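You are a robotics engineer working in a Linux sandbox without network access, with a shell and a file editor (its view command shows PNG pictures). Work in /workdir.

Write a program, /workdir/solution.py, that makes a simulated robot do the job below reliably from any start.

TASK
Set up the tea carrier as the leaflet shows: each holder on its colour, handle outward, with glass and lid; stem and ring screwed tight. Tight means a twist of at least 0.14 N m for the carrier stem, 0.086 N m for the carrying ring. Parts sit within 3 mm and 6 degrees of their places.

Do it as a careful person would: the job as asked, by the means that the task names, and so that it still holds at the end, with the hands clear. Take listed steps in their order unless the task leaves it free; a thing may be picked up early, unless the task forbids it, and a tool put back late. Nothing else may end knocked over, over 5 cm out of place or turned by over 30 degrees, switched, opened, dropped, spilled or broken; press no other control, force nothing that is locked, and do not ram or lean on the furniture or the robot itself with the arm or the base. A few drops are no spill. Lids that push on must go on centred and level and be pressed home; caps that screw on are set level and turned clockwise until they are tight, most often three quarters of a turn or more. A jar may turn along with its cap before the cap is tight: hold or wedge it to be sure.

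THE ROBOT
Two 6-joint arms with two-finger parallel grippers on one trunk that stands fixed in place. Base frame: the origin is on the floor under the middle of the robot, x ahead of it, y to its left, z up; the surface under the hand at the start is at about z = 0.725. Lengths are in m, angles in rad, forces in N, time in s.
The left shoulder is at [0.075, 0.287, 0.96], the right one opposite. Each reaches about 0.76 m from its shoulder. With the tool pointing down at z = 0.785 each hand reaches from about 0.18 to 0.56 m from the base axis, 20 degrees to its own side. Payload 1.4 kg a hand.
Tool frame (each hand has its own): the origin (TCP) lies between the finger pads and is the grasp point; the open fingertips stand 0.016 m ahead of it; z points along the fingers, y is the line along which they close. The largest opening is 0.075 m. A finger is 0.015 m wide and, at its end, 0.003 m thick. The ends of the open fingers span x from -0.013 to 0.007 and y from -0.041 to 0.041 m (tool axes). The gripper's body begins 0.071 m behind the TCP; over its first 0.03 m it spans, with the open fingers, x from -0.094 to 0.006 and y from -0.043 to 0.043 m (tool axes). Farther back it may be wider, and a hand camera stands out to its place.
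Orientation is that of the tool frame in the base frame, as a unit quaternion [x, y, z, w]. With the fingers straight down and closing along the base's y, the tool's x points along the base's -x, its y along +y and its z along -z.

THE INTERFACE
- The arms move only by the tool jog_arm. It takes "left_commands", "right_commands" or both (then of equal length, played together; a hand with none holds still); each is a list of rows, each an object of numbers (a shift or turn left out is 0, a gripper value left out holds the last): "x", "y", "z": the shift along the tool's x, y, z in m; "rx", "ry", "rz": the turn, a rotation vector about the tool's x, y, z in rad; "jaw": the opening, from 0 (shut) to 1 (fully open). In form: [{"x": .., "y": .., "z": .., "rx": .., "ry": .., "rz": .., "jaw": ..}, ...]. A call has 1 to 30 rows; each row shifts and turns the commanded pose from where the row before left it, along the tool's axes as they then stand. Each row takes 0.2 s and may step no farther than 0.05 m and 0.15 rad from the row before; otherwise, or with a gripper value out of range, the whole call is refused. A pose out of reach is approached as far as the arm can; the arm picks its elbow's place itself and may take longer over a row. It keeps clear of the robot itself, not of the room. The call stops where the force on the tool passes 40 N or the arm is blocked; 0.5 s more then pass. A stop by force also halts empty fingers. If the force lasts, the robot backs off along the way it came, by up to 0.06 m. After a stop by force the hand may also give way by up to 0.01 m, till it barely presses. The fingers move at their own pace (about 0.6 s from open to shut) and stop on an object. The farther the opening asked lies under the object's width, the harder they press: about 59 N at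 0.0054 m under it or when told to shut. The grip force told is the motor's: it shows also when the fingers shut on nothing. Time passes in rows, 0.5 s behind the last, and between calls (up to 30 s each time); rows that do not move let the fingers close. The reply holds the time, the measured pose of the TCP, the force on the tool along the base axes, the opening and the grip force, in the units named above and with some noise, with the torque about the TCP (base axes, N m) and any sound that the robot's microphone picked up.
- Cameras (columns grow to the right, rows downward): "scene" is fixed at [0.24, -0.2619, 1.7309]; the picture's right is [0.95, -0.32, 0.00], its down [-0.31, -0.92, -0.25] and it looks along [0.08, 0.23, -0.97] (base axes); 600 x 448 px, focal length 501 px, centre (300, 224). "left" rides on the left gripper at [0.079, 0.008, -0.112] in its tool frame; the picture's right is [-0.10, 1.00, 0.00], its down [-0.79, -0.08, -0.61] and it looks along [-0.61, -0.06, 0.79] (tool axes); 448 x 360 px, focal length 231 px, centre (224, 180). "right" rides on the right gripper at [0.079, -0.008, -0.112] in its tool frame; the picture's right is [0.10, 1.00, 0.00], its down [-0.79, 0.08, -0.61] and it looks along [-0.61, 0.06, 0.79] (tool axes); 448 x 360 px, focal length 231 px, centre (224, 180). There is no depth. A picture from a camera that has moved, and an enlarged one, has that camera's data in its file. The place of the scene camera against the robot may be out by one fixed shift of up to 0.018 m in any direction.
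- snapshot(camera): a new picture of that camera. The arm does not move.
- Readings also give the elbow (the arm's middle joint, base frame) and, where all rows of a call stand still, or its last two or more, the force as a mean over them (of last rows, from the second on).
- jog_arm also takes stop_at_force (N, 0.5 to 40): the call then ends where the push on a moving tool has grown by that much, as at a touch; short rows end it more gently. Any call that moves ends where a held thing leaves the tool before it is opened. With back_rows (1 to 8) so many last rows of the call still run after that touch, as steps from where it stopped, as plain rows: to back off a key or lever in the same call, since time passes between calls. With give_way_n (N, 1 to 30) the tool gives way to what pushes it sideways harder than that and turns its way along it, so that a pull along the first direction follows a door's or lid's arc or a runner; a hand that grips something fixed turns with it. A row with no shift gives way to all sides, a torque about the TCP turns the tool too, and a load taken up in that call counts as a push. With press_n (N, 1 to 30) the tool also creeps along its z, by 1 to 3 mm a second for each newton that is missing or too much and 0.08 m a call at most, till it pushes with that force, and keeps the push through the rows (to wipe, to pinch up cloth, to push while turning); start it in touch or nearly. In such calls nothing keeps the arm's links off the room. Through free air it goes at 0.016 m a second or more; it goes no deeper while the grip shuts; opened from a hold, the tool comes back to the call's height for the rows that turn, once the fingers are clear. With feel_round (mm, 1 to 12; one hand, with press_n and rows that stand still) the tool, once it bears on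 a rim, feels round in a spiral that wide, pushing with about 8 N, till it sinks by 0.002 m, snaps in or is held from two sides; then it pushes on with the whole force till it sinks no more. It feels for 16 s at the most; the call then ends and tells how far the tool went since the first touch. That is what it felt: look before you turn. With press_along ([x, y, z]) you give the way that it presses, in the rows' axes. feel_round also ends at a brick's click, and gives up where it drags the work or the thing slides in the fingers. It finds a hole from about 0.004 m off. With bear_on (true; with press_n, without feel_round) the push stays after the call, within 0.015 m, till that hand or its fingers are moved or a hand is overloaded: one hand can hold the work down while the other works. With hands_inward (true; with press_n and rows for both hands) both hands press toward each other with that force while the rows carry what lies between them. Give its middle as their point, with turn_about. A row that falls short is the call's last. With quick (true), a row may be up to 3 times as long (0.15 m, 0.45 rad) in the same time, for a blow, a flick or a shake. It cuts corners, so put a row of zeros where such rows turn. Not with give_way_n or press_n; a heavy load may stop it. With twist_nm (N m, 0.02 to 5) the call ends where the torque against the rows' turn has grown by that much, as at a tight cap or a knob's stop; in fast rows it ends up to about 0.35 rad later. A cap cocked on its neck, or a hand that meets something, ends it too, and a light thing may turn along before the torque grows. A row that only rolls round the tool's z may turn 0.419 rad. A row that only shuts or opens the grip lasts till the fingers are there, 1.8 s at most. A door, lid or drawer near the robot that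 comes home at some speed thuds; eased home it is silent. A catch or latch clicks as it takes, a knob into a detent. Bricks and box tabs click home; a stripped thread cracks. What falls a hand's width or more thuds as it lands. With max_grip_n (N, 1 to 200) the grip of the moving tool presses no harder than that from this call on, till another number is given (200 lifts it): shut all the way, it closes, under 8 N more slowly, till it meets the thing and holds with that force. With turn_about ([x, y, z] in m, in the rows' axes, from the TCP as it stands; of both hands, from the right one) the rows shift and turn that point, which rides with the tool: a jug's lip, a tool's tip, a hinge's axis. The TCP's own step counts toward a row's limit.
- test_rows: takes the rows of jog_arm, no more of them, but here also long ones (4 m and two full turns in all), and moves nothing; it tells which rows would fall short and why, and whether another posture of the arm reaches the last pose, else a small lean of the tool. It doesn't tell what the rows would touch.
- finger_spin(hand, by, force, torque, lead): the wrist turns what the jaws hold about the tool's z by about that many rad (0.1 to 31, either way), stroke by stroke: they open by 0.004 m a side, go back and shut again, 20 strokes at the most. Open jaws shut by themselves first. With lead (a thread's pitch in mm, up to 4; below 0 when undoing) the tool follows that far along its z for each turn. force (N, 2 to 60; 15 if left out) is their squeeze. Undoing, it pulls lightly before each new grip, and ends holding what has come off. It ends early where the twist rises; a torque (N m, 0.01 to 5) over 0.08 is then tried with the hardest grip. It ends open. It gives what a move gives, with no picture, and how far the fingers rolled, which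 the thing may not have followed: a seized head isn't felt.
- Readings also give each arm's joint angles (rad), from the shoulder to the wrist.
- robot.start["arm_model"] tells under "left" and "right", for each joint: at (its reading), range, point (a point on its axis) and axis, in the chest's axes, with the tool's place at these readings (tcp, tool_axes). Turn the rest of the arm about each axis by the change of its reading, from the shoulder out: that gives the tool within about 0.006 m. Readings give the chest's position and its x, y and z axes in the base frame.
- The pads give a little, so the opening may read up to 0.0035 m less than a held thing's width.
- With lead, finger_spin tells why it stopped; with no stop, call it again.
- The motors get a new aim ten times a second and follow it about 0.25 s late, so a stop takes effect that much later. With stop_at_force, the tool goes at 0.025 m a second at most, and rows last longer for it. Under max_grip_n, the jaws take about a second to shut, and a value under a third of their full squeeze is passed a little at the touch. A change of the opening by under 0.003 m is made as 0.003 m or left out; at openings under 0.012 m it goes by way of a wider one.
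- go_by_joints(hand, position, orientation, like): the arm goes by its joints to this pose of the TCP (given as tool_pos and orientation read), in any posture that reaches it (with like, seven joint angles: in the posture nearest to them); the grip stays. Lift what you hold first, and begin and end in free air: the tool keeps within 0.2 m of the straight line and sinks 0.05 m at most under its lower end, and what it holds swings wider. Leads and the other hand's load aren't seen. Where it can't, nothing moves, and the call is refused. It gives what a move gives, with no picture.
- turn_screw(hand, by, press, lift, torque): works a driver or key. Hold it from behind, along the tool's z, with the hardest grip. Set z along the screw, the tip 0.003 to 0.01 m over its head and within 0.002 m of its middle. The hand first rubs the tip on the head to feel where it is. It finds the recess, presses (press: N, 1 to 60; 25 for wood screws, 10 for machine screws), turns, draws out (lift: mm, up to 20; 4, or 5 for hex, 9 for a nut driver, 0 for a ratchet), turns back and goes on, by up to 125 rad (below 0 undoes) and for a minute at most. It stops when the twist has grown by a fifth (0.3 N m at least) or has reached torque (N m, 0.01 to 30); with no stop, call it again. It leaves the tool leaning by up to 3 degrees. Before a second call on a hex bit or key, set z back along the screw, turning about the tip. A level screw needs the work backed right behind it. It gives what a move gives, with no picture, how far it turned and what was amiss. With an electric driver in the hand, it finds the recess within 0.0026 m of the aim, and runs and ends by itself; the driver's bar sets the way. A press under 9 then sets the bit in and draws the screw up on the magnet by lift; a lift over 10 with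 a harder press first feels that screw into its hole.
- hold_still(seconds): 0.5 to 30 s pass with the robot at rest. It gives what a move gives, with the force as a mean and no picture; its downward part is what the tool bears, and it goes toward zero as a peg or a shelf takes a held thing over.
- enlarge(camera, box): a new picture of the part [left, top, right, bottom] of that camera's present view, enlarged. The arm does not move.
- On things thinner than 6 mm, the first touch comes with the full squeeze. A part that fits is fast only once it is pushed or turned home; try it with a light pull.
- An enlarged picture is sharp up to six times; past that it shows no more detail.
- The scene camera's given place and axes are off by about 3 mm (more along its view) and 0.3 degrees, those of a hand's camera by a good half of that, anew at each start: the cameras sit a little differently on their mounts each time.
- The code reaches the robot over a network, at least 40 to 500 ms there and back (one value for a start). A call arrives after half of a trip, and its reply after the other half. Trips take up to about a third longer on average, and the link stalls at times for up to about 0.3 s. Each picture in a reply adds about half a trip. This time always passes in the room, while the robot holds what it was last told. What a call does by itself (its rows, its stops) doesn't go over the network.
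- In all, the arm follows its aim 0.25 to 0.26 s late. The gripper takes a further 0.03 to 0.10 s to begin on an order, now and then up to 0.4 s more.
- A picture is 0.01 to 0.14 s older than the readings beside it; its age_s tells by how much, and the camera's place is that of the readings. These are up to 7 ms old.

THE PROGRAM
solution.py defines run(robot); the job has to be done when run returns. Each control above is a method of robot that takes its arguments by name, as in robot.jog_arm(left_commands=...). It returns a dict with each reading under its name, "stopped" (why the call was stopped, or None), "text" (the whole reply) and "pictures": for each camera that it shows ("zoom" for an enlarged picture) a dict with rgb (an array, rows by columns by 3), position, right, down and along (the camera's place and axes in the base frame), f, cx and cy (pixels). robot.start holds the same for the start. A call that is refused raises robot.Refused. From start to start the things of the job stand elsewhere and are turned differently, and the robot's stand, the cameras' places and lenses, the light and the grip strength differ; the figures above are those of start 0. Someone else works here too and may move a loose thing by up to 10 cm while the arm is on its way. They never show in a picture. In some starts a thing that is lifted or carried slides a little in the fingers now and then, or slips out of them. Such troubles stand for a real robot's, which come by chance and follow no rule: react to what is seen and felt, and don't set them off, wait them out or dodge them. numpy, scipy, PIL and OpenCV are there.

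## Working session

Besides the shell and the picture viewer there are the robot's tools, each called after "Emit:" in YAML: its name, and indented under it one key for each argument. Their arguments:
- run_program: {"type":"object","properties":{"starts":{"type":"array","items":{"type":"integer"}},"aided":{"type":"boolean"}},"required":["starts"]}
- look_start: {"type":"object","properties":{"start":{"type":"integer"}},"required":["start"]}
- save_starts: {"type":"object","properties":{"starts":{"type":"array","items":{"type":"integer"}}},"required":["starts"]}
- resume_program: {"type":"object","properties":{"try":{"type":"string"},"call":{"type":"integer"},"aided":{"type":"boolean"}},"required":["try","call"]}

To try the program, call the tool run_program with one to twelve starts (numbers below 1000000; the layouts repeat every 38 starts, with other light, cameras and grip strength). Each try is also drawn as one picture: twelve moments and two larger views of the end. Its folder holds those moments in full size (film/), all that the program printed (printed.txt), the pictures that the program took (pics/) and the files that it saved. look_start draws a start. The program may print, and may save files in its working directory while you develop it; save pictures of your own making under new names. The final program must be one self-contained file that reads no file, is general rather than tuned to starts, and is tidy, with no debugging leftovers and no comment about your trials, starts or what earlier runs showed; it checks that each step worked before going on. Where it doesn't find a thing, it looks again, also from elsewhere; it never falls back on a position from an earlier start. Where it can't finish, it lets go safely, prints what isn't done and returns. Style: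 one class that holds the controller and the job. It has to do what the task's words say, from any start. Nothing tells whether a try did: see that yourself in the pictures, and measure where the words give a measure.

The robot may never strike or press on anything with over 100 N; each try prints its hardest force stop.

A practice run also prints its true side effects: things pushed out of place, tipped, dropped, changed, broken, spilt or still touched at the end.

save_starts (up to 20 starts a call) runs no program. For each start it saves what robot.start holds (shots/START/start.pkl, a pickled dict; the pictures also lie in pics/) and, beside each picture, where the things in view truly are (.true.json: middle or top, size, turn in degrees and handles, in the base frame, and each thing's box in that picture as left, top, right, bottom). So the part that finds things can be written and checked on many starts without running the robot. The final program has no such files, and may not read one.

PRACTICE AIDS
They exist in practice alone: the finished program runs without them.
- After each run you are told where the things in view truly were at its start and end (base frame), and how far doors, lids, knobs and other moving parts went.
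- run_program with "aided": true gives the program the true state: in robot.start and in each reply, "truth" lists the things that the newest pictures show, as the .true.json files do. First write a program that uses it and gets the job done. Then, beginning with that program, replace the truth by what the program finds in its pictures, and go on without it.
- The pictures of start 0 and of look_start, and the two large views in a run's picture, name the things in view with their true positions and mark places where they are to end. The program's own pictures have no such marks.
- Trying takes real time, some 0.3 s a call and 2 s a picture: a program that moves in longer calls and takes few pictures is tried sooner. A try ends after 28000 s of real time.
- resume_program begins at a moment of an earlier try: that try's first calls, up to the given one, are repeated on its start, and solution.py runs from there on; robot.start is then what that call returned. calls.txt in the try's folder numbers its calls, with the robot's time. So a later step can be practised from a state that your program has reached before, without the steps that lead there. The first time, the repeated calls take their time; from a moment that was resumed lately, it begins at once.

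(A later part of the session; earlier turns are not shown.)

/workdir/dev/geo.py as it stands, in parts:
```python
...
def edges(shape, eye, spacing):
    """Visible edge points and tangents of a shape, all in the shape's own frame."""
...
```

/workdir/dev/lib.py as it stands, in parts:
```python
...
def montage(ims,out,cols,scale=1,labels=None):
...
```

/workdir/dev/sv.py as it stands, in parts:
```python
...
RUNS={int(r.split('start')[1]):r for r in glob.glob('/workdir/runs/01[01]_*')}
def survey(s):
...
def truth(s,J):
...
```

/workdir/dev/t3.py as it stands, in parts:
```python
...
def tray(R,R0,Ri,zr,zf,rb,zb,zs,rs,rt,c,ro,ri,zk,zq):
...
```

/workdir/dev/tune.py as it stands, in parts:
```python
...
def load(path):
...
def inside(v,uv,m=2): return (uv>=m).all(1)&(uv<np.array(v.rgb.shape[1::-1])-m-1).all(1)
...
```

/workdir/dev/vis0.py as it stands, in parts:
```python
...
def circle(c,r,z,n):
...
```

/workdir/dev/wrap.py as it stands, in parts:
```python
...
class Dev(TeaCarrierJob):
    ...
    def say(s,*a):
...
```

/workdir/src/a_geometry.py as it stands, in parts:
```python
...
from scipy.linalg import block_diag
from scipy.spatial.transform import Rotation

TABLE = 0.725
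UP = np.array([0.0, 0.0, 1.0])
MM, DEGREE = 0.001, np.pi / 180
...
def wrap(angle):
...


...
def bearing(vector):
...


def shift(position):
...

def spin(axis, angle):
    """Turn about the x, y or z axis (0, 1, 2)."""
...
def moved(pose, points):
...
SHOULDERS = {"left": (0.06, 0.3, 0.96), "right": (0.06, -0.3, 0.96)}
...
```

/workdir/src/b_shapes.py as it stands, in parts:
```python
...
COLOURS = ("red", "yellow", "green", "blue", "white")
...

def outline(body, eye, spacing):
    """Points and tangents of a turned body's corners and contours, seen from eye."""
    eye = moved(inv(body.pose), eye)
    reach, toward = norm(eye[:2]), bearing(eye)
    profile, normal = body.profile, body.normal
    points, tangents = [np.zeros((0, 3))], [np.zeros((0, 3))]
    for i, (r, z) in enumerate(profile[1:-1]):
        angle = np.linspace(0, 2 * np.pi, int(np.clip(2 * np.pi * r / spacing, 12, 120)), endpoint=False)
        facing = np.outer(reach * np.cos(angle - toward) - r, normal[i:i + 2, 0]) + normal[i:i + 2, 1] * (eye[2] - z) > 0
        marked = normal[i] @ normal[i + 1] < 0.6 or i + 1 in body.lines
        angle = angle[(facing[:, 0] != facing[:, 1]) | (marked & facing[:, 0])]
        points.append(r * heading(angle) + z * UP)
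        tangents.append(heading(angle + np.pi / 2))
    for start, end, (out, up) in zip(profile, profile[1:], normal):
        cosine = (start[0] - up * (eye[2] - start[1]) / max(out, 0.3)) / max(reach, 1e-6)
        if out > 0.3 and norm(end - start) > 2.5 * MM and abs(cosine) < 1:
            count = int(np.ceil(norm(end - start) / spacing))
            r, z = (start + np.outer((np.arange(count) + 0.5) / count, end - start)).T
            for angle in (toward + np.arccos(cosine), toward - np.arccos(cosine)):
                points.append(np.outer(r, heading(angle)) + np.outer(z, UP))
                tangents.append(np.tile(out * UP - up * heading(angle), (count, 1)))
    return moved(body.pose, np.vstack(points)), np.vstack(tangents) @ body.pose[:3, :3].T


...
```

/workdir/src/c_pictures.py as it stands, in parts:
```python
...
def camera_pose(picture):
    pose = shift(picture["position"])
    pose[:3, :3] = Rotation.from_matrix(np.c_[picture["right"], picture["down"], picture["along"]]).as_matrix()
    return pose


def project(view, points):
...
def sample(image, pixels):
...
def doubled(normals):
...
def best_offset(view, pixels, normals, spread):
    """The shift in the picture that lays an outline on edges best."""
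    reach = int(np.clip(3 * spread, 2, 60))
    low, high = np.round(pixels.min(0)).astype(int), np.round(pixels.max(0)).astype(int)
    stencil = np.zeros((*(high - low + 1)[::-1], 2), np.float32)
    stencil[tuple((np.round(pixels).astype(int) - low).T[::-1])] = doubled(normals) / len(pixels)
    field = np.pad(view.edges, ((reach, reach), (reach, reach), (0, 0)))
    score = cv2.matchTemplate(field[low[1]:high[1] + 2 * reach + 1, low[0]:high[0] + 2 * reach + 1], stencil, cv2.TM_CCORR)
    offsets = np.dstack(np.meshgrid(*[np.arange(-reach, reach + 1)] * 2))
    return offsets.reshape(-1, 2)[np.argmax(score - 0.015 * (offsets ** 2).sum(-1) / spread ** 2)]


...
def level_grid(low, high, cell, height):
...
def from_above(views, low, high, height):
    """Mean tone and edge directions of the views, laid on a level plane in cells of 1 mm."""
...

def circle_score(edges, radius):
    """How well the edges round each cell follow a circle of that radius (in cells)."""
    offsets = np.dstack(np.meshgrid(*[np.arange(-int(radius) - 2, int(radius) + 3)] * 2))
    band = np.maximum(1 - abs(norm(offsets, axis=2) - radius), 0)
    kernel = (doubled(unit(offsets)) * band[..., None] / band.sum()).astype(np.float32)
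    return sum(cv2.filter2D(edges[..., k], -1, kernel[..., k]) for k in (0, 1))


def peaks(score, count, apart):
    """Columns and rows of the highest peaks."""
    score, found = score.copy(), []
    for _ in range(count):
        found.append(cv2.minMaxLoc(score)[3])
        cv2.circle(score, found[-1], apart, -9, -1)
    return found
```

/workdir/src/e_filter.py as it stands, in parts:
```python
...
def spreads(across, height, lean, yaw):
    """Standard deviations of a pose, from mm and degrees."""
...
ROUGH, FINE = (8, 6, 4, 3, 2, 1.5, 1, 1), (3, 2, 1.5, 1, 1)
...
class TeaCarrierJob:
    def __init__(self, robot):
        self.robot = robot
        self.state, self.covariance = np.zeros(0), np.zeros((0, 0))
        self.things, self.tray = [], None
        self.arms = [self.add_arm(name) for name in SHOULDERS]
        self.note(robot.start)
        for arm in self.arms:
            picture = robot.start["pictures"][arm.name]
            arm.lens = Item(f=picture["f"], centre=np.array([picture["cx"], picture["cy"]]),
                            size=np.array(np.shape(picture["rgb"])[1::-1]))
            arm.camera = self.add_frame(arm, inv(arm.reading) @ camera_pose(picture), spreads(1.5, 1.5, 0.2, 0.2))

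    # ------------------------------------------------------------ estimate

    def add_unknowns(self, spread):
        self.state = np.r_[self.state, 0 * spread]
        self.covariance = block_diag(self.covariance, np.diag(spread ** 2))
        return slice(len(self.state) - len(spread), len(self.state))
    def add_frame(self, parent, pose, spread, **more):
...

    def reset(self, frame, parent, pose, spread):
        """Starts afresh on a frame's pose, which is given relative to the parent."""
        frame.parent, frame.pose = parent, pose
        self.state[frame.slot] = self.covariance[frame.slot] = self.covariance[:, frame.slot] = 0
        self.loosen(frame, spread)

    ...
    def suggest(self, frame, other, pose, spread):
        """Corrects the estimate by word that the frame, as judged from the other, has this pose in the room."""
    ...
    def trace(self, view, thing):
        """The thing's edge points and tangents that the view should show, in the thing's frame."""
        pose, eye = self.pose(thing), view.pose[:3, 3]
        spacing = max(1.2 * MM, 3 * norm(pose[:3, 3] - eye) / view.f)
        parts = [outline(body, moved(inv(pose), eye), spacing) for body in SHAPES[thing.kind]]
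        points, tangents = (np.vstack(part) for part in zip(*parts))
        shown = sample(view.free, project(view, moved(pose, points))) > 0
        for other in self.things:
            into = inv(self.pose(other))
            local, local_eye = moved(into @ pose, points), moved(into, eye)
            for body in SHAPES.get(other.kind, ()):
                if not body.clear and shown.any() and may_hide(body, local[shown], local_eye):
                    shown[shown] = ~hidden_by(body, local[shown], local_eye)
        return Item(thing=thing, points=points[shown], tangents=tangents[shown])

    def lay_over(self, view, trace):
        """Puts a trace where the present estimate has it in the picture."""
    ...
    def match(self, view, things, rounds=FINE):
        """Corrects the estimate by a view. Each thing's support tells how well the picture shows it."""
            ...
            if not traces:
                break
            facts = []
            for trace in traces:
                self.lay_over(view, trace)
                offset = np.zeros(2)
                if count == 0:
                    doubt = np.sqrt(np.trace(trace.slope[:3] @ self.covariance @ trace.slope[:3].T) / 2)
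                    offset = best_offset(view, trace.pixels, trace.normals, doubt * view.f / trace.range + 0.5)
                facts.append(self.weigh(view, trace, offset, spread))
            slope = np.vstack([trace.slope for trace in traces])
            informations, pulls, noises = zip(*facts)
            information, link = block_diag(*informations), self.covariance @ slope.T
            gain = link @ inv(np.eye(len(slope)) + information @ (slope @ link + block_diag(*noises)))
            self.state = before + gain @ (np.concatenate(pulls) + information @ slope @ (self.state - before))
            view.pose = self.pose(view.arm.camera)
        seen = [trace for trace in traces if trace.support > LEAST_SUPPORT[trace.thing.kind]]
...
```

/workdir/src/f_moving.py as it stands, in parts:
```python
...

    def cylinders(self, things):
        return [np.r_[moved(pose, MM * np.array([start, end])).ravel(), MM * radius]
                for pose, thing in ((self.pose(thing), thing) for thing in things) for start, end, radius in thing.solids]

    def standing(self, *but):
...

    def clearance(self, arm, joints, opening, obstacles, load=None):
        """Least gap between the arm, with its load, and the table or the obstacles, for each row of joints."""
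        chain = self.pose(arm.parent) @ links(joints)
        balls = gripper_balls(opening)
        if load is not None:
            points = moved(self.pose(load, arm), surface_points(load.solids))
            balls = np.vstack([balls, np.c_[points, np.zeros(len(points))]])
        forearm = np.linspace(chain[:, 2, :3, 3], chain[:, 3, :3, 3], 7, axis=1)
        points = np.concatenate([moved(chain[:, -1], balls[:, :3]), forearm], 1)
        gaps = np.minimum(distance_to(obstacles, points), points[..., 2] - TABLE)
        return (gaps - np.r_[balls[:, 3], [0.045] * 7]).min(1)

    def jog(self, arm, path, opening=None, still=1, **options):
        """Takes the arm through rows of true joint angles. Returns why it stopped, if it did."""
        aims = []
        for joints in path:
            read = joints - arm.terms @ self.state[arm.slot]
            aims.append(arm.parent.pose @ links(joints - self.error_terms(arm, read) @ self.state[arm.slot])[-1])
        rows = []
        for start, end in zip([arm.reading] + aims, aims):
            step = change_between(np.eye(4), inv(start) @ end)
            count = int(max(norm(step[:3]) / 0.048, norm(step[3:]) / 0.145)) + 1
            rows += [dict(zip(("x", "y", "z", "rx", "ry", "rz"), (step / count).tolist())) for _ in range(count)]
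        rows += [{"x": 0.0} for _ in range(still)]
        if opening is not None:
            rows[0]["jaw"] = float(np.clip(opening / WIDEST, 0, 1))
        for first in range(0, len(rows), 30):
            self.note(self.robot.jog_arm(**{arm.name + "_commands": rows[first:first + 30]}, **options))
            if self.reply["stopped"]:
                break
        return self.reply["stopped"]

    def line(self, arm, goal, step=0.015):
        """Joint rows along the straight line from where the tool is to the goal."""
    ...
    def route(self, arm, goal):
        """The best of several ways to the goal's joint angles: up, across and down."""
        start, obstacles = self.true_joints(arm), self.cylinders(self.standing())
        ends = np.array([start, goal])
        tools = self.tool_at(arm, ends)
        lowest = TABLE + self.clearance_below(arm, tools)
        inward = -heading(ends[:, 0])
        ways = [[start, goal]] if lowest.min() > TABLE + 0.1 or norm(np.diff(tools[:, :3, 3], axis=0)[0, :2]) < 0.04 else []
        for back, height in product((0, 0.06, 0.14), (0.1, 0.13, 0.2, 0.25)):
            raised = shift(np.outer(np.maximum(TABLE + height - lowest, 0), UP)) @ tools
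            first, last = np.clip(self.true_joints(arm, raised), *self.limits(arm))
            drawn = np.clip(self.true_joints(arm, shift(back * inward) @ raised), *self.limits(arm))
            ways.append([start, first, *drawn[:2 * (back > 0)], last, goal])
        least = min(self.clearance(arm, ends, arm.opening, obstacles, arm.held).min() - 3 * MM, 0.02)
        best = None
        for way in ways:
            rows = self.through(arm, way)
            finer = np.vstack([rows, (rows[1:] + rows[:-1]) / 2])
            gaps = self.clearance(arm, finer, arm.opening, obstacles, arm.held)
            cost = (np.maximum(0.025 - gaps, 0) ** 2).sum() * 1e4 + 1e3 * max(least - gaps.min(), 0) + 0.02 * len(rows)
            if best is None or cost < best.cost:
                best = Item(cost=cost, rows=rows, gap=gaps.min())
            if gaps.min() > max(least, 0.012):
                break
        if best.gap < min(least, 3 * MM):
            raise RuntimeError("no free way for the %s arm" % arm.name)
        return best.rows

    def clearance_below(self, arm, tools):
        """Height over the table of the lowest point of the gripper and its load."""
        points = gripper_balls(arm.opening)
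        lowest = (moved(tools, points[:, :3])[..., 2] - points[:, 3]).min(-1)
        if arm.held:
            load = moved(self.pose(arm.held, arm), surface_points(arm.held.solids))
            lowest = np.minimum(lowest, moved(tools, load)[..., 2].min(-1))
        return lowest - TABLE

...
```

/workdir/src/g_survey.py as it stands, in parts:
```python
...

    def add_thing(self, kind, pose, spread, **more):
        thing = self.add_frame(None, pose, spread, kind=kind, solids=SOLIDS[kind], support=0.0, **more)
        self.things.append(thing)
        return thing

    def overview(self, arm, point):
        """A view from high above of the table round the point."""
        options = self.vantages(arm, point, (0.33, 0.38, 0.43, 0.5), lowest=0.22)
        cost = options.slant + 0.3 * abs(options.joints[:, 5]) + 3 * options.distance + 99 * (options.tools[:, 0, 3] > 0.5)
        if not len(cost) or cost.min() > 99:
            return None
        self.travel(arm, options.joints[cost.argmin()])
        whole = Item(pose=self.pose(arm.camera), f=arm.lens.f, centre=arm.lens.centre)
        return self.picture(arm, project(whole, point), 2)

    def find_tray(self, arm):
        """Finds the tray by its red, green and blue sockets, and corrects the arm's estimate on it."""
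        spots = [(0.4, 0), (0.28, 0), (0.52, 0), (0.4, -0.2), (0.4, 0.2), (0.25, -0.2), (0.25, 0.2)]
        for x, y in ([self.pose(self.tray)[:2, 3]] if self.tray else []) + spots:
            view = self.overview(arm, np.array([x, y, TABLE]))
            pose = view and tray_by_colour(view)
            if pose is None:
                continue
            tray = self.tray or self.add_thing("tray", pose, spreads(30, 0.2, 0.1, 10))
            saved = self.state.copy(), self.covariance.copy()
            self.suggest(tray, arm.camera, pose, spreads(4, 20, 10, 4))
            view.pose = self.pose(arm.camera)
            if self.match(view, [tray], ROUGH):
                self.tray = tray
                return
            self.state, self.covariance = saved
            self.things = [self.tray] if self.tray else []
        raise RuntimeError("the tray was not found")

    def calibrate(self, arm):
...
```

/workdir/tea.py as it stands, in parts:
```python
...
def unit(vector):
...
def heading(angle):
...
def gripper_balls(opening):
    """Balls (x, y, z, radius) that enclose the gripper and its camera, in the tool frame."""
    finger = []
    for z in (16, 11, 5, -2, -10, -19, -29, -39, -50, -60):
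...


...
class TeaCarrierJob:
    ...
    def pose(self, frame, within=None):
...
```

```bash
cd /workdir/dev; cat > det2.py <<'E'
from sv import *
RING={0:(163,339),1:(663-373,352),2:(878-746,424),7:(1360-1119,417),9:(1722-1492,333),11:(248,870-513),12:(562-373,877-513),13:(970-746,905-513),14:(1347-1119,922-513),19:(1745-1492,832-513)}
ims=[];lab=[]
for s,(u,v) in RING.items():
    p=np.array([.1+u/.7*.0015,.5-v/.7*.0015,.733]);J,V=survey(s);n=0
    for w in V:
        c=project(w,p)
        if sample(w.free,c[None])[0] and n<2 and (abs(c-[224,180])<[200,155]).all():
            n+=1;ims.append(cv2.getRectSubPix(w.rgb,(110,110),tuple(map(float,c))));lab.append('%d/%d'%(s,w.call))
montage(ims,'/workdir/dev/m.png',7,2,lab)
E
python det2.py
```

```text
(no output)
```

View /workdir/dev/m.png

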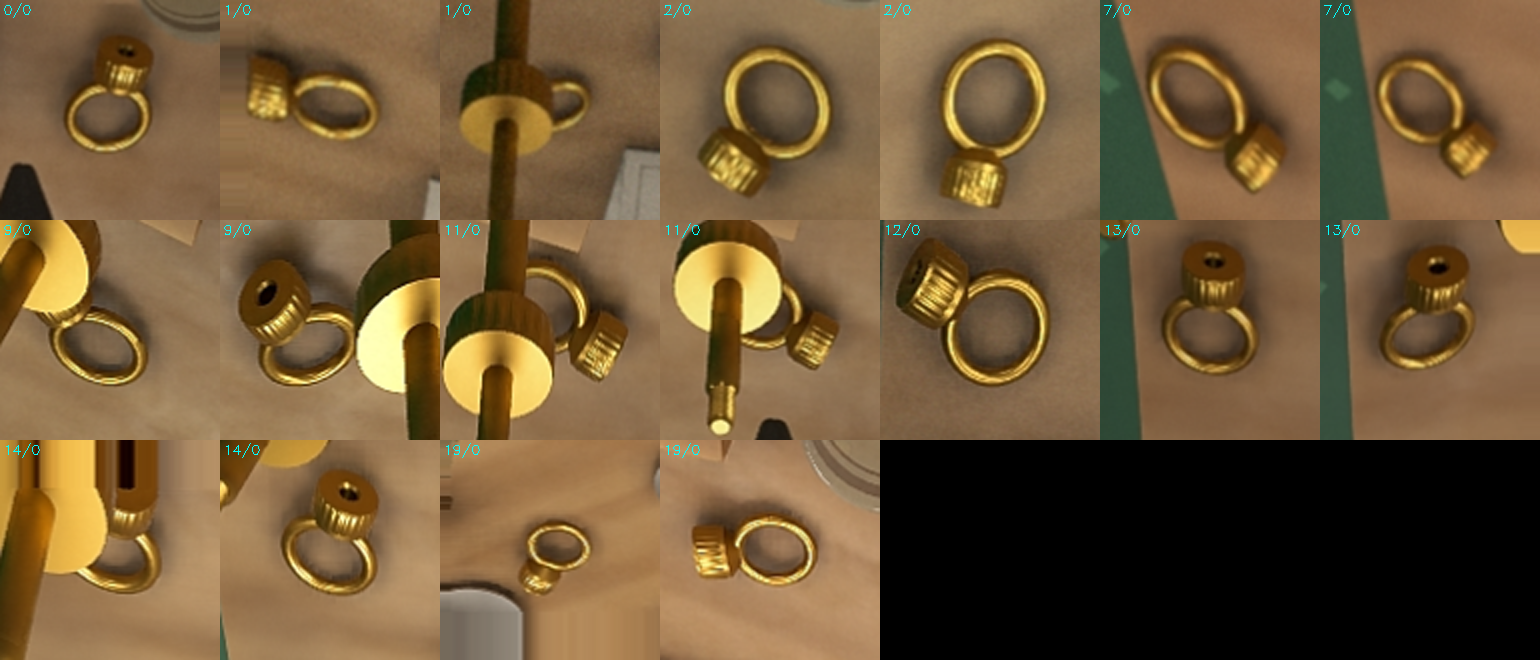

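```bash
cd /workdir/dev; cat > det3.py <<'E'
from sv import *
low,high=np.array([.1,-.6]),np.array([.86,.5])
RING={0:(163,339),1:(663-373,352),2:(878-746,424),7:(1360-1119,417),9:(1722-1492,333),11:(248,870-513),12:(562-373,877-513),13:(970-746,905-513),14:(1347-1119,922-513),19:(1745-1492,832-513)}
COV={0:(214,129),1:(637-373,101),2:(1012-746,164),7:(1343-1119,160),9:(1785-1492,78),11:(291,629-513),12:(582-373,619-513),13:(970-746,640-513),14:(1377-1119,669-513),19:(1743-1492,617-513)}
P=lambda u:np.array([.1+u[0]/.7*.0015,.5-u[1]/.7*.0015])
D={}
def add(k,V,p,r,z):
    pts=np.r_[p[:2],TABLE+z*MM]+r*MM*heading(np.arange(24)*np.pi/12)
    for v in V:
        px=project(v,pts)
        if sample(v.free,px).all(): t=np.median(sample(v.tone,px),0);D.setdefault(k,[]).append([t[1]/t[0],t[2]/t[1],t.max()])
for s in sorted(RUNS):
    J,V=survey(s);T=truth(s,J)
    for k,c,p in T:
        p=p[:3,3]
        if k=='holder': add(c,V,p,12,36)
        if k=='lid': add('lid',V,p,19,10);add('knob',V,p,2,24)
        if k=='glass': add('glass',V,p,10,3)
    add('cover',V,P(COV[s]),19,8);add('ring',V,P(RING[s]),16,7)
    for c,S in zip(COLOURS,J.pose(J.tray)@SOCKETS): add('s'+c,V,S[:3,3],12,4)
    t=J.pose(J.tray)[:3,3];add('wood',V,t,115,0);add('tray',V,t,25,4);add('leaf',V,t+[.31,0,0],20,10);add('floor',V,t+[0,.45,0],20,0)
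for k,a in D.items(): print(k,len(a),*[np.percentile(np.array(a)[:,i],[2,20,50,80,98]) for i in range(3)])
E
python det3.py
```

```text
red 23 [0.2  0.26 0.28 0.42 0.56] [0.71 0.78 0.8  0.91 0.97] [0.47 0.48 0.53 0.56 0.6 ]
glass 114 [0.92 0.93 0.95 0.97 1.  ] [0.86 0.87 0.89 0.9  0.94] [0.59 0.62 0.64 0.68 0.8 ]
lid 150 [0.94 0.97 0.98 0.99 1.  ] [0.93 0.95 0.96 0.97 0.99] [0.67 0.79 0.85 0.89 0.97]
knob 183 [0.91 0.95 0.97 0.98 1.01] [0.89 0.96 0.97 0.98 1.  ] [0.3  0.44 0.5  0.54 0.6 ]
yellow 14 [0.81 0.84 0.87 0.88 0.89] [0.04 0.11 0.57 0.68 0.71] [0.55 0.6  0.63 0.71 0.72]
green 18 [1.27 1.49 1.94 2.41 3.04] [0.52 0.58 0.63 0.7  0.77] [0.38 0.42 0.45 0.5  0.52]
blue 28 [1.54 1.86 1.98 2.28 2.41] [1.62 1.66 1.71 1.78 1.96] [0.43 0.46 0.49 0.55 0.57]
white 16 [0.94 0.97 0.97 0.98 0.99] [0.94 0.94 0.94 0.96 0.98] [0.57 0.61 0.66 0.7  0.72]
cover 28 [0.64 0.68 0.72 0.82 0.94] [0.65 0.76 0.78 0.84 0.9 ] [0.49 0.66 0.88 0.99 1.  ]
ring 28 [0.83 0.84 0.85 0.88 0.9 ] [0.52 0.58 0.63 0.73 0.81] [0.64 0.66 0.7  0.73 0.82]
sred 26 [0.51 0.53 0.58 0.62 0.7 ] [0.93 0.95 0.96 0.97 0.98] [0.74 0.78 0.81 0.85 0.89]
syellow 26 [0.87 0.88 0.89 0.9  0.91] [0.36 0.49 0.55 0.58 0.63] [0.83 0.87 0.9  0.95 0.98]
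sgreen 28 [1.32 1.41 1.46 1.7  1.83] [0.64 0.67 0.72 0.74 0.77] [0.62 0.66 0.69 0.73 0.77]
sblue 34 [1.06 1.14 1.18 1.25 1.32] [1.26 1.34 1.38 1.44 1.48] [0.73 0.75 0.79 0.82 0.86]
swhite 32 [0.94 0.97 0.98 0.99 1.  ] [0.95 0.95 0.96 0.97 0.98] [0.84 0.89 0.92 0.96 0.99]
tray 25 [0.84 0.86 0.87 0.88 0.92] [0.58 0.61 0.62 0.63 0.69] [0.71 0.79 0.85 0.91 0.99]
leaf 32 [0.86 0.92 0.96 0.97 0.98] [0.8  0.93 0.94 0.95 0.96] [0.67 0.76 0.84 0.87 0.92]
floor 21 [0.86 0.91 0.95 0.96 0.97] [0.8  0.9  0.92 0.93 0.95] [0.62 0.71 0.76 0.8  0.87]
```

```bash
cd /workdir/dev; cat > t4.py <<'E'
from sv import *
ims=[]
for s in (12,7,3,5,8,15): ims.append(cv2.imread('/workdir/shots/%d/pics/000_scene.png'%s)[...,::-1])
montage(ims,'/workdir/dev/m.png',3,1,(12,7,3,5,8,15))
for s in (0,12,7,14):
    J,V=survey(s);t=J.pose(J.tray)[:3,3]
    best=[]
    for x0 in np.arange(.2,.32,.004):
      for sl in range(40,76,2):
        u,w=np.meshgrid(np.arange(.01,.2,.002),np.arange(-.12,.12,.002));a=np.radians(sl)
        g=np.dstack([t[0]+x0+u*np.cos(a),t[1]+w,TABLE+u*np.sin(a)]);S=S2=W=0
        for v in V[:]:
            px=project(v,g);m=sample(v.free,px).astype(float)
            if m.sum()<300: continue
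            I=sample(v.tone,px)[...,2];I=I-cv2.blur(I,(9,9));m=cv2.erode(m,np.ones((9,9)));S=S+m*I;S2=S2+m*I*I;W=W+m
        k=W>=2;best.append((((S**2-S2)[k]/(W[k]-1)).sum()/S2[k].sum(),x0,sl))
    print(s,np.round(max(best),3))
E
python t4.py
```

```text
0 [ 0.82  0.29 60.  ]
12 [ 0.84  0.26 60.  ]
7 [ 0.69  0.32 54.  ]
14 [ 0.83  0.28 62.  ]
```

View /workdir/dev/m.png

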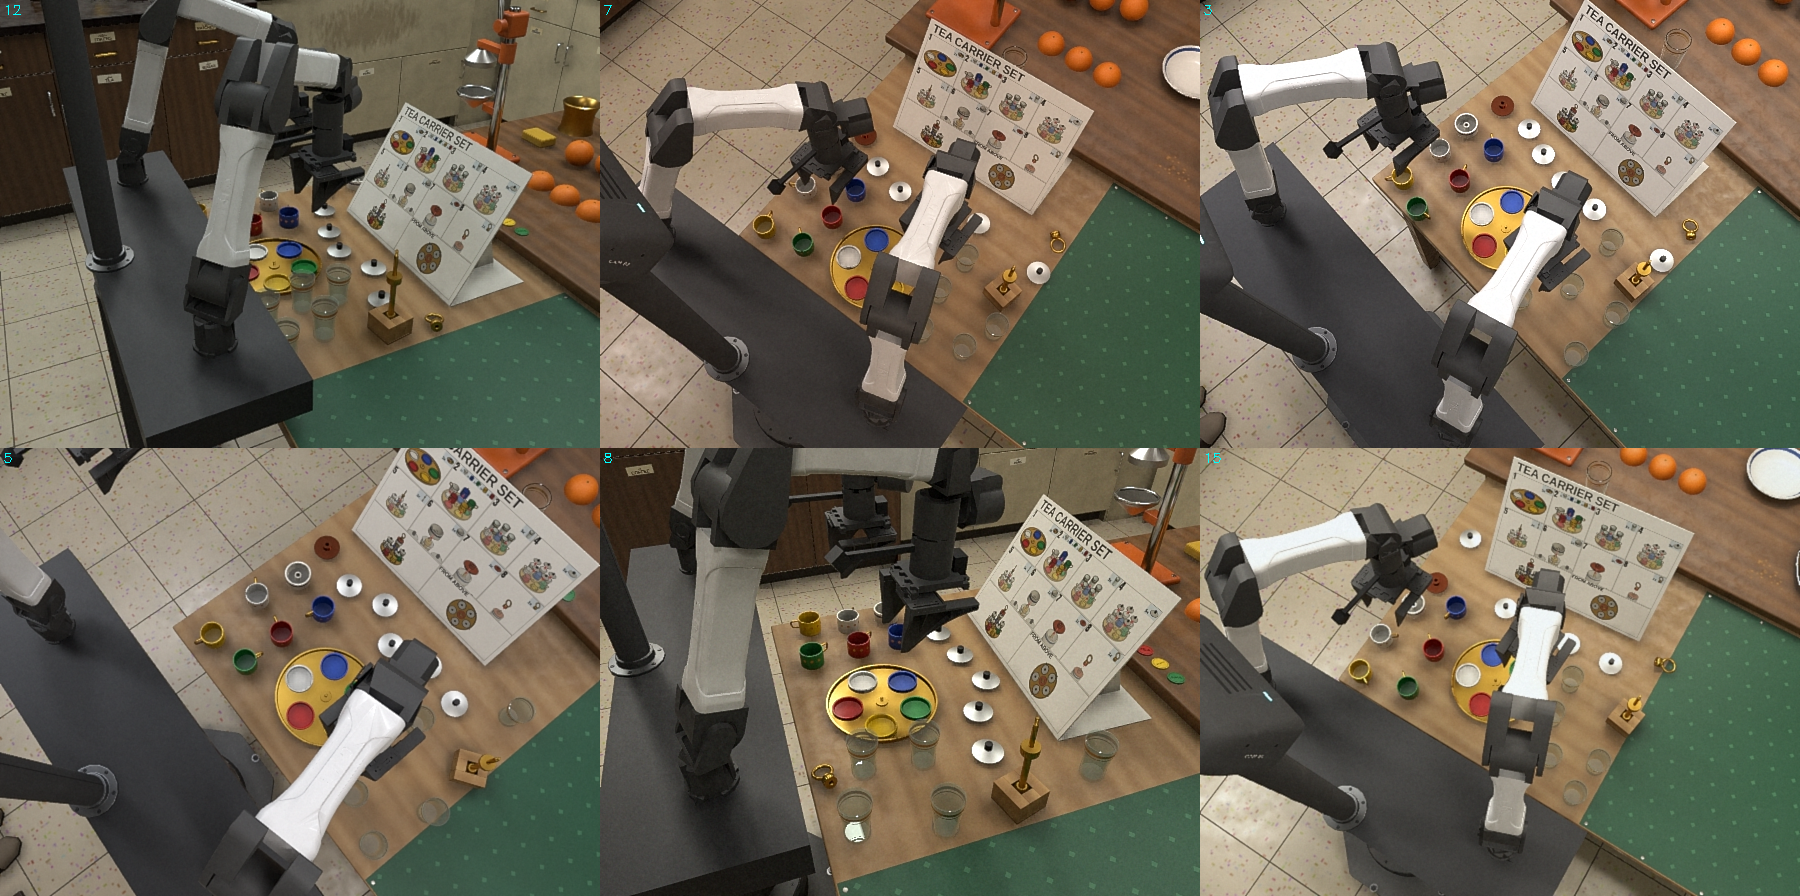

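```bash
cd /workdir/dev; cat > t5.py <<'E'
from sv import *
def tri(obs):
    A=np.zeros((3,3));b=np.zeros(3)
    for s,u in obs.items():
        c=json.load(open('/workdir/shots/%d/pics/000_scene.json'%s));T=camera_pose(c);d=unit(T[:3,:3]@[(u[0]-c['cx'])/c['f'],(u[1]-c['cy'])/c['f'],1]);M=np.eye(3)-np.outer(d,d);A+=M;b+=M@T[:3,3]
    return np.linalg.solve(A,b).round(3)
np.set_printoptions(precision=3)
print(tri({12:(311,381),7:(365,404),15:(383,374),8:(212,398)}),tri({12:(312,410),8:(214,425)}),tri({5:(68,101),3:(71,145)}))
for s in (12,8): print(json.load(open('/workdir/shots/%d/pics/000_scene.json'%s))['position'])
def ray(s,u,**k):
    c=json.load(open('/workdir/shots/%d/pics/000_scene.json'%s));T=camera_pose(c);d=T[:3,:3]@[(u[0]-c['cx'])/c['f'],(u[1]-c['cy'])/c['f'],1]
    (a,v),=k.items();i='xyz'.index(a);return T[:3,3]+d*(v-T[i,3])/d[i]
print('shelf bottom',ray(12,(312,410),y=-.42),ray(12,(311,381),y=-.42))
f=ray(12,(448,303),z=.725);print('leaflet foot',f,ray(12,(531,174),y=f[1]))
f=ray(8,(457,291),z=.725);print('leaflet foot',f,ray(8,(581,151),y=f[1]))
E
python t5.py
```

```text
[ 0.173 -0.433  0.86 ] [ 0.163 -0.445  0.817] [0.161 0.548 0.692]
[-0.1192, -0.9903, 1.514]
[0.1616, -0.7998, 1.4114]
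shelf bottom [ 0.168 -0.42   0.799] [ 0.166 -0.42   0.86 ]
leaflet foot [ 0.57  -0.228  0.725] [ 0.724 -0.228  0.985]
leaflet foot [ 0.62  -0.284  0.725] [ 0.777 -0.284  0.981]
```

```bash
cd /workdir; cat > src/d_room.py <<'E'
# ---------------------------------------------------------------- room to move

def cylinder(low, high, radius, pose=np.eye(4)):
    return Item(pose=pose @ shift(MM * UP * (low + high) / 2), half=MM * np.array([radius, (high - low) / 2]))


def box(low, high, pose=np.eye(4)):
    return Item(pose=pose @ shift(MM * np.add(low, high) / 2), half=MM * np.subtract(high, low) / 2)


SOLIDS = {
    "tray": [cylinder(0, 12, 104), cylinder(12, 18, 4)],
    "holder": [cylinder(0, 36, 24), box((24, -3, 10), (42, 3, 35))],
    "glass": [cylinder(0, 40, 21), cylinder(40, 78, 25.5)],
    "lid": [cylinder(0, 9, 27), cylinder(9, 12, 17), cylinder(12, 27, 7)],
    "bowl": [cylinder(0, 30, 28)],
    "cover": [cylinder(0, 8, 28), cylinder(8, 20, 10)],
    "stem": [cylinder(0, 30, 10), cylinder(30, 104, 5.5), cylinder(104, 117, 14.4), cylinder(117, 173, 4)],
    "ring": [cylinder(0, 12, 11.2), cylinder(-3, 3, 19, shift((0, 0, 0.033)) @ spin(0, np.pi / 2))],
    "block": [cylinder(0, 38, 43)],
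    "leaflet": [box((0, -215, -150), (305, 215, 2), spin(1, -60 * DEGREE))],
}
STAND = [box((-200, -435, 797), (174, 435, 863))] + [cylinder(-100, 260, 75, shift(at)) for at in SHOULDERS.values()]


def gripper_balls(opening):
    """Balls (x, y, z, radius) that enclose the gripper and its camera, in the tool frame."""
    finger = []
    for z in (16, 11, 5, -2, -10, -19, -29, -39, -50, -60):
        back = np.interp(z, (-60, -45, -25, 16), (-94, -60, -40, -13))
        for x in np.linspace(7, back, int((7 - back) / (14 - z / 2.5)) + 3):
            finger += [(x, opening / MM / 2 + y, z, 0) for y in (0, 3 + (16 - z) * 17 / 76)]
    body = [(x, y, -88, 17) for x, y in product((-80, -56, -32, -8), (-36, -12, 12, 36))]
    wrist = [(-44, 0, -125, 32), (-44, 0, -160, 32), (-44, 0, -200, 38), (-100, 0, -190, 42), (-80, 0, -120, 22)]
    camera = [(79, -12, -112, 15), (79, 12, -112, 15)] + [(x, 0, -112, 8) for x in (0, 15, 30, 45, 60)]
    return MM * np.vstack([finger, np.array(finger) * [1, -1, 1, 1], body, wrist, camera])


def surface_points(solids):
    points = []
    for solid in solids:
        if len(solid.half) == 3:
            local = np.array(list(product((-1, 1), repeat=3))) * solid.half
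        else:
            rim = solid.half[0] * heading(np.arange(0, 6.28, min(0.8, 0.01 / solid.half[0])))
            local = np.vstack([rim + z * UP for z in np.linspace(-1, 1, int(solid.half[1] / 0.01) + 2) * solid.half[1]])
        points.append(moved(solid.pose, local))
    return np.vstack(points)


def distance_to(solids, points, far=0.05):
    """Distance from each point to the nearest solid, negative inside. Points come in rows of near neighbours."""
    least = np.full(points.shape[:-1], far + 0.045)
    low, high = points.min(-2), points.max(-2)
    for solid in solids:
        middle = solid.pose[:3, 3]
        near = norm(np.clip(middle, low, high) - middle, axis=-1) < norm(solid.half) + far + 0.045
        if near.any():
            local = abs((points[near] - middle) @ solid.pose[:3, :3])
            if len(solid.half) == 2:
                local = np.stack([np.hypot(local[..., 0], local[..., 1]), local[..., 2]], -1)
            beyond = local - solid.half
            least[near] = np.minimum(least[near], norm(np.maximum(beyond, 0), axis=-1) + np.minimum(beyond.max(-1), 0))
    return least


E
python - <<'E'
p='/workdir/src/f_moving.py';s=open(p).read()
a=s.index('    def cylinders(self');b=s.index('    def clearance(self')
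s=s[:a]+'''    def obstacles(self, *but):
        """The solids of all known things that no hand holds."""
        left_out = [id(thing) for thing in but + tuple(arm.held for arm in self.arms)]
        return [Item(pose=pose @ solid.pose, half=solid.half) for thing in self.known() if id(thing) not in left_out
                for pose in [self.pose(thing)] for solid in SOLIDS[thing.kind]]

'''+s[b:]
s=s.replace("self.cylinders(self.standing())","self.obstacles()").replace("surface_points(load.solids)","surface_points(SOLIDS[load.kind])").replace("surface_points(arm.held.solids)","surface_points(SOLIDS[arm.held.kind])")
a=s.index('        forearm = np.linspace');b=s.index('    def jog(')
s=s[:a]+'''        points = moved(chain[:, -1], balls[:, :3])
        gaps = np.minimum(distance_to(obstacles + STAND, points), points[..., 2] - TABLE) - balls[:, 3]
        forearm = np.linspace(chain[:, 2, :3, 3], chain[:, 3, :3, 3], 7, axis=1)
        return np.minimum(gaps.min(1), distance_to(obstacles, forearm).min(1) - 0.045)

'''+s[b:]
open(p,'w').write(s)
p='/workdir/src/e_filter.py';s=open(p).read()
s=s.replace("        self.things, self.tray = [], None\n","")
s=s.replace('''spreads(1.5, 1.5, 0.2, 0.2))
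''','''spreads(1.5, 1.5, 0.2, 0.2))
        self.things = []
        self.tray, self.leaflet, self.bowl = map(self.add_thing, ("tray", "leaflet", "bowl"))
        self.holders = [self.add_thing("holder", colour) for colour in COLOURS]
        self.cover, *self.lids = map(self.add_thing, ["cover"] + ["lid"] * 5)
        self.stem, self.block, *self.glasses, self.ring = map(self.add_thing, ["stem", "block"] + ["glass"] * 5 + ["ring"])
''')
s=s.replace('''    def reset(self, frame''','''    def add_thing(self, kind, colour=None):
        self.things.append(self.add_frame(None, np.eye(4), np.zeros(6), kind=kind, colour=colour, found=False,
                                          fitted=False, support=0.0, name=colour + " holder" if colour else kind))
        return self.things[-1]

    def known(self):
        return [thing for thing in self.things if thing.found]

    def reset(self, frame''')
s=s.replace("for other in self.things:","for other in self.known():")
open(p,'w').write(s)
p='/workdir/src/c_pictures.py';s=open(p).read()
s=s.replace('''    """The shift in the picture that lays an outline on edges best."""''','''    """The shift in the picture that lays an outline on edges best, and how well it does."""''')
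s=s.replace('''    return offsets.reshape(-1, 2)[np.argmax(score - 0.015 * (offsets ** 2).sum(-1) / spread ** 2)]''','''    best = np.argmax(score - 0.015 * (offsets ** 2).sum(-1) / spread ** 2)
    return offsets.reshape(-1, 2)[best], score.flat[best]''')
s=s.replace("    stencil[tuple((np.round(pixels).astype(int) - low).T[::-1])] = doubled(normals) / len(pixels)","    np.add.at(stencil, tuple((np.round(pixels).astype(int) - low).T[::-1]), doubled(normals) / len(pixels))")
a=s.index('def circle_score');b=s.index('def peaks')
s=s[:a]+'''def circle_kernel(radius):
    offsets = np.dstack(np.meshgrid(*[np.arange(-int(radius) - 2, int(radius) + 3)] * 2))
    band = np.maximum(1 - abs(norm(offsets, axis=2) - radius), 0)
    return band / band.sum(), doubled(unit(offsets))


def circle_score(edges, radius):
    """How well the edges round each cell follow a circle of that radius (in cells)."""
    band, directions = circle_kernel(radius)
    return sum(cv2.filter2D(edges[..., k], -1, band * directions[..., k]) for k in (0, 1))


def painted(tone, paint):
    """How well each cell's colour lies within the paint's ranges of green to red and of blue to green."""
    ratios = (tone[..., 1:] + 0.01) / (tone[..., :2] + 0.01)
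    low, high = np.array(PAINTS[paint], np.float32).T
    return np.clip(1 + np.minimum(ratios - low, high - ratios).min(-1) / 0.05, 0, 1) * (tone.max(-1) > 0.05)


def leaflet_foot(tone, low, tray):
    """Pose of the middle of the leaflet's lower edge: the start of a wide white sheet beyond the tray."""
    white, best = painted(tone, "white"), Item(score=60, pose=None)
    for yaw in np.arange(-30, 31) * DEGREE:
        frame = shift(tray) @ spin(2, yaw)
        grid = moved(frame, level_grid((0.1, -0.5), (0.55, 0.5), 2 * MM, -TABLE))
        strip = sample(white, (grid[..., :2] - low) / MM)
        step = np.roll(cv2.blur(strip, (9, 1)), -6, 1) - np.roll(cv2.blur(strip, (5, 1)), 3, 1)
        score = cv2.blur(step, (1, 211), borderType=cv2.BORDER_CONSTANT) * 211
        if score.max() > best.score:
            best = Item(score=score.max(), pose=shift(grid.reshape(-1, 3)[score.argmax()]) @ spin(2, yaw))
    return best.pose


'''+s[b:]
open(p,'w').write(s)
p='/workdir/src/e_filter.py';s=open(p).read()
s=s.replace("doubt * view.f / trace.range + 0.5)","doubt * view.f / trace.range + 0.5)[0]")
open(p,'w').write(s)
p='/workdir/src/b_shapes.py';s=open(p).read()
s=s.replace('''

def outline(''','''
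PAINTS = {"red": ((0, 0.62), (0, 9)), "yellow": ((0.75, 0.97), (0, 0.76)), "green": ((1.15, 99), (0, 0.9)),
          "blue": ((0.9, 99), (1.2, 9)), "white": ((0.94, 1.08), (0.92, 1.08)), "copper": ((0.55, 0.83), (0.6, 0.92)),
          "clear": ((0.92, 1.7), (0.8, 1.05))}
# How a part shows from above: its circles (radius, height; mm) and where it has which paint.
LOOKS = {
    "bowl": Item(circles=[(28, 30), (24.9, 30), (7.5, 23), (4.4, 23)], coat=(26, 30, "white")),
    "holder": Item(circles=[(24, 36), (22.2, 36)], coat=(14, 36, None)),
    "cover": Item(circles=[(28, 8), (9.8, 20), (4.3, 20)], coat=(19, 8, "copper")),
    "lid": Item(circles=[(27, 8), (27, 8), (6.9, 23)], coat=(19, 8, "white")),
    "stem": Item(circles=[(14.4, 120), (14.4, 108)], coat=(10, 120, "yellow")),
    "glass": Item(circles=[(25.3, 78), (23.3, 78), (24.2, 66), (18.5, 0)], coat=(10, 0, "clear")),
    "ring": Item(circles=[(18.9, 8), (13.1, 8)], coat=(16, 8, "yellow")),
}
# A part as it waits on the table, from the middle of its circles. The handle or the nut lies toward x.
RESTING = {"stem": shift((0, 0, 3.5 * MM)), "ring": shift((0, 0, 7 * MM)) @ spin(1, -100 * DEGREE) @ spin(2, np.pi / 2) @ shift((0, 0, -0.033))}


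def outline(''',1)
open(p,'w').write(s)
p='/workdir/src/g_survey.py';s=open(p).read()
a=s.index('    def add_thing');b=s.index('    def overview')
s=s[:a]+s[b:]
s=s.replace("if self.tray else []) + spots","if self.tray.found else []) + spots")
a=s.index('            tray = self.tray or');b=s.index('        raise RuntimeError("the tray was not')
s=s[:a]+'''            saved = self.state.copy(), self.covariance.copy()
            if not self.tray.found:
                self.reset(self.tray, None, pose, spreads(30, 0.2, 0.1, 10))
            self.suggest(self.tray, arm.camera, pose, spreads(4, 20, 10, 4))
            view.pose = self.pose(arm.camera)
            if self.match(view, [self.tray], ROUGH):
                self.tray.found = True
                return
            self.state, self.covariance = saved
'''+s[b:]
s+='''    def evidence(self, views, part):
        """How well the views show the part's outline at about its estimated place."""
        total, count = 0.0, 30
        for view in views:
            if abs(project(view, self.pose(part)[:3, 3]) - np.array(view.free.shape[::-1]) / 2).max() < 350:
                trace = self.trace(view, part)
                if len(trace.points) >= 15:
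                    self.lay_over(view, trace)
                    total += len(trace.points) * best_offset(view, trace.pixels, trace.normals, MM * view.f / trace.range)[1]
                    count += len(trace.points)
        return total / count

    def recognise(self, views, parts, low, high):
        """Looks for the parts in the views, between two corners on the table, where no other thing stands."""
        levels = {height: from_above(views, low, high, height * MM) for kind in {part.kind for part in parts}
                  for height in {circle[1] for circle in LOOKS[kind].circles}}
        for part in parts:
            part.found = False
        for part in parts:
            look = LOOKS[part.kind]
            radius, height, paint = look.coat
            coat = cv2.filter2D(painted(levels[height][0], paint or part.colour), -1, circle_kernel(radius)[0])
            score = sum(circle_score(levels[z][1], r) for r, z in look.circles) / len(look.circles) * np.minimum(0.2 + 1.3 * coat, 1)
            taken = distance_to(self.obstacles(), level_grid(low, high, 4 * MM, 5 * MM)) < 0.012
            score[cv2.resize(taken.astype(np.uint8), None, fx=4, fy=4)[:score.shape[0], :score.shape[1]] > 0] = 0
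            best = Item(merit=0.0)
            for cell in peaks(score, 4, 12):
                if score[cell[::-1]] > max(0.25, 0.7 * score.max()):
                    yaw = brass_bearing(levels[height][0], cell, 33 if part.colour else 27) if part.kind in ("holder", "ring") else 0.0
                    pose = shift(np.r_[low + MM * np.array(cell), TABLE]) @ spin(2, yaw) @ RESTING.get(part.kind, np.eye(4))
                    self.reset(part, None, pose, np.zeros(6))
                    part.found = True
                    merit = (2 * self.evidence(views, part) + score[cell[::-1]]) / 3
                    self.say(part.name, cell, score[cell[::-1]], merit) #DEV
                    if merit > best.merit:
                        best = Item(merit=merit, pose=pose)
            part.found, part.merit = best.merit > LEAST_MERIT[part.kind], best.merit
            if part.found:
                self.reset(part, None, best.pose, spreads(3, 0.3, 0.3, 4) + spreads(0, 2, 4, 0) * (part.kind in RESTING))

'''
open(p,'w').write(s)
E
cat >> src/c_pictures.py <<'E'
def brass_bearing(tone, cell, radius):
    """The direction in which a brass handle or nut stands off from a cell."""
    angles = np.arange(360) * DEGREE
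    spots = cell + np.multiply.outer(radius + np.arange(-4, 5), heading(angles)[:, :2])
    brass = painted(sample(tone, spots), "yellow").mean(0)
    return angles[gaussian_filter1d(brass, 4, mode="wrap").argmax()]


E
sed -i 's/^from scipy.spatial/from scipy.ndimage import gaussian_filter1d\nfrom scipy.spatial/' src/a_geometry.py
sed -i 's/^LEAST_SUPPORT = .*/&\nLEAST_MERIT = {kind: 0.3 for kind in SHAPES}/' src/b_shapes.py
python dev/build.py; cat > dev/det4.py <<'E'
from sv import *
import io,contextlib
low,high=np.array([.1,-.6]),np.array([.86,.5])
def fresh(s):
    K,V=survey(s);start=pickle.load(open('/workdir/shots/%d/start.pkl'%s,'rb'))
    J=Dev(Item(start=start,n=0));J.keep=False;J.reset(J.tray,None,K.pose(K.tray),np.zeros(6));J.tray.found=True
    for v in V: v.arm=J.arms[0]
    return J,V
if __name__=='__main__':
  ims=[]
  for s in sorted(RUNS):
    J,V=fresh(s);T=truth(s,J);t0=time.time();log=[];J.say=lambda *a:log.append(a)
    tone=from_above(V,low,high,0)[0];f=leaflet_foot(tone,low,J.pose(J.tray)[:3,3]);J.reset(J.leaflet,None,f,np.zeros(6));J.leaflet.found=True
    parts=[t for t in J.things if t.kind in LOOKS];J.recognise(V,parts,low,high);o=[]
    im=np.ascontiguousarray((tone**2*255).astype(np.uint8));px=lambda p:tuple(((p[:2]-low)/MM).astype(int).tolist())
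    cv2.line(im,px(moved(f,np.array([0,.21,0]))),px(moved(f,np.array([0,-.21,0]))),(255,0,255),3)
    for p in parts:
        P=J.pose(p);d=[norm(t[2][:2,3]-P[:2,3]) for t in T];i=np.argmin(d)
        others=[a[3] for a in log if a[0]==p.name and not any(norm(low+np.array(a[1])*MM-(J.pose(q)@inv(RESTING.get(q.kind,np.eye(4))))[:2,3])<.004 for q in parts if q.found and q.name==p.name)]
        o.append('%s%.2f/%.2f%s'%(p.name[:3],p.merit,max(others+[0]),'' if d[i]<.007 and T[i][0]==p.kind else '?')+('(%.0f)'%np.degrees(wrap(bearing(P[:3,0])-bearing(T[i][2][:3,0]))) if p.colour else ''))
        if p.found:
            for u in moved(P,surface_points(SOLIDS[p.kind])): cv2.circle(im,px(u),2,{'glass':(0,255,255),'lid':(255,0,0)}.get(p.kind,(0,0,255)),-1)
    print(s,round(time.time()-t0),' '.join(o));ims.append(im[::-1][100:-50])
  montage(ims,'/workdir/dev/m.png',5,.45,sorted(RUNS))
E
cd dev; python det4.py
```

```text
0 10 bow0.88/0.00? red0.84/0.00(1) yel0.85/0.00(1) gre0.83/0.00(1) blu0.82/0.00(5) whi0.81/0.00(2) cov0.61/0.38? lid0.87/0.00 lid0.85/0.00 lid0.83/0.00 lid0.76/0.00 lid0.67/0.00 ste0.60/0.22? gla0.65/0.00 gla0.60/0.00 gla0.60/0.00 gla0.59/0.00 gla0.58/0.00 rin0.58/0.00?
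1 10 bow0.88/0.00? red0.79/0.00(8) yel0.75/0.00(58) gre0.84/0.00(3) blu0.80/0.00(19) whi0.78/0.00(4) cov0.79/0.00? lid0.86/0.00 lid0.85/0.00 lid0.84/0.00 lid0.84/0.00 lid0.84/0.00 ste0.47/0.14? gla0.59/0.00 gla0.55/0.00 gla0.55/0.00 gla0.53/0.00 gla0.51/0.00 rin0.44/0.00?
2 10 bow0.68/0.00? red0.66/0.00(6) yel0.69/0.00?(-46) gre0.69/0.00(-1) blu0.69/0.00(-0) whi0.72/0.00(-2) cov0.56/0.45? lid0.86/0.00 lid0.81/0.00 lid0.77/0.00 lid0.75/0.00 lid0.69/0.00 ste0.28/0.28? gla0.63/0.43 gla0.60/0.43 gla0.60/0.43 gla0.59/0.43 gla0.51/0.43 rin0.76/0.00?
7 10 bow0.89/0.00? red0.84/0.00(2) yel0.76/0.00(4) gre0.79/0.00(7) blu0.82/0.00(7) whi0.80/0.00(3) cov0.78/0.00? lid0.90/0.00 lid0.88/0.00 lid0.88/0.00 lid0.84/0.00 lid0.78/0.00 ste0.26/0.26? gla0.62/0.00 gla0.61/0.00 gla0.60/0.00 gla0.60/0.00 gla0.60/0.00 rin0.71/0.00?
9 10 bow0.84/0.00? red0.81/0.00(3) yel0.77/0.00(180) gre0.81/0.00(4) blu0.82/0.00(6) whi0.84/0.00(-1) cov0.79/0.00? lid0.83/0.56 lid0.76/0.56 lid0.74/0.56 lid0.74/0.56 lid0.65/0.56 ste0.24/0.24? gla0.64/0.00 gla0.62/0.00 gla0.62/0.00 gla0.57/0.00 gla0.56/0.00 rin0.52/0.00?
11 10 bow0.86/0.00? red0.77/0.00(2) yel0.79/0.46(6) gre0.75/0.00(3) blu0.84/0.00(6) whi0.76/0.00(11) cov0.75/0.00? lid0.85/0.49 lid0.82/0.49 lid0.74/0.49 lid0.70/0.49 lid0.62/0.49? ste0.58/0.15? gla0.64/0.42 gla0.57/0.42 gla0.57/0.42 gla0.54/0.42 gla0.45/0.42 rin0.29/0.29?
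12 10 bow0.87/0.00 red0.83/0.00(4) yel0.49/0.33(6) gre0.62/0.00?(-20) blu0.82/0.00(3) whi0.78/0.00(5) cov0.75/0.00? lid0.90/0.00 lid0.89/0.00 lid0.89/0.00 lid0.87/0.00 lid0.87/0.00 ste0.56/0.23? gla0.64/0.00 gla0.64/0.00 gla0.63/0.00 gla0.61/0.00 gla0.59/0.00 rin0.68/0.00?
13 10 bow0.89/0.00? red0.81/0.00(-5) yel0.83/0.00(5) gre0.81/0.00(7) blu0.84/0.00(3) whi0.83/0.00(7) cov0.75/0.00? lid0.88/0.59 lid0.87/0.59 lid0.86/0.59 lid0.82/0.59 lid0.82/0.59 ste0.39/0.17? gla0.66/0.00 gla0.65/0.00 gla0.63/0.00 gla0.61/0.00 gla0.58/0.00 rin0.56/0.00?
14 11 bow0.90/0.00? red0.77/0.00(-157) yel0.79/0.00(122) gre0.83/0.00(-3) blu0.82/0.00(9) whi0.80/0.46(11) cov0.78/0.00? lid0.86/0.00 lid0.85/0.00 lid0.84/0.00 lid0.84/0.00 lid0.84/0.00 ste0.23/0.23? gla0.70/0.00 gla0.67/0.00 gla0.65/0.00 gla0.65/0.00 gla0.61/0.00 rin0.41/0.25?
19 10 bow0.87/0.00? red0.84/0.00(4) yel0.75/0.00(154) gre0.84/0.00(2) blu0.87/0.00(2) whi0.80/0.00(-5) cov0.73/0.00? lid0.82/0.54 lid0.82/0.54 lid0.80/0.54 lid0.74/0.54 lid0.66/0.54 ste0.21/0.21? gla0.70/0.00 gla0.67/0.00 gla0.65/0.00 gla0.64/0.00 gla0.63/0.00 rin0.66/0.00?
```

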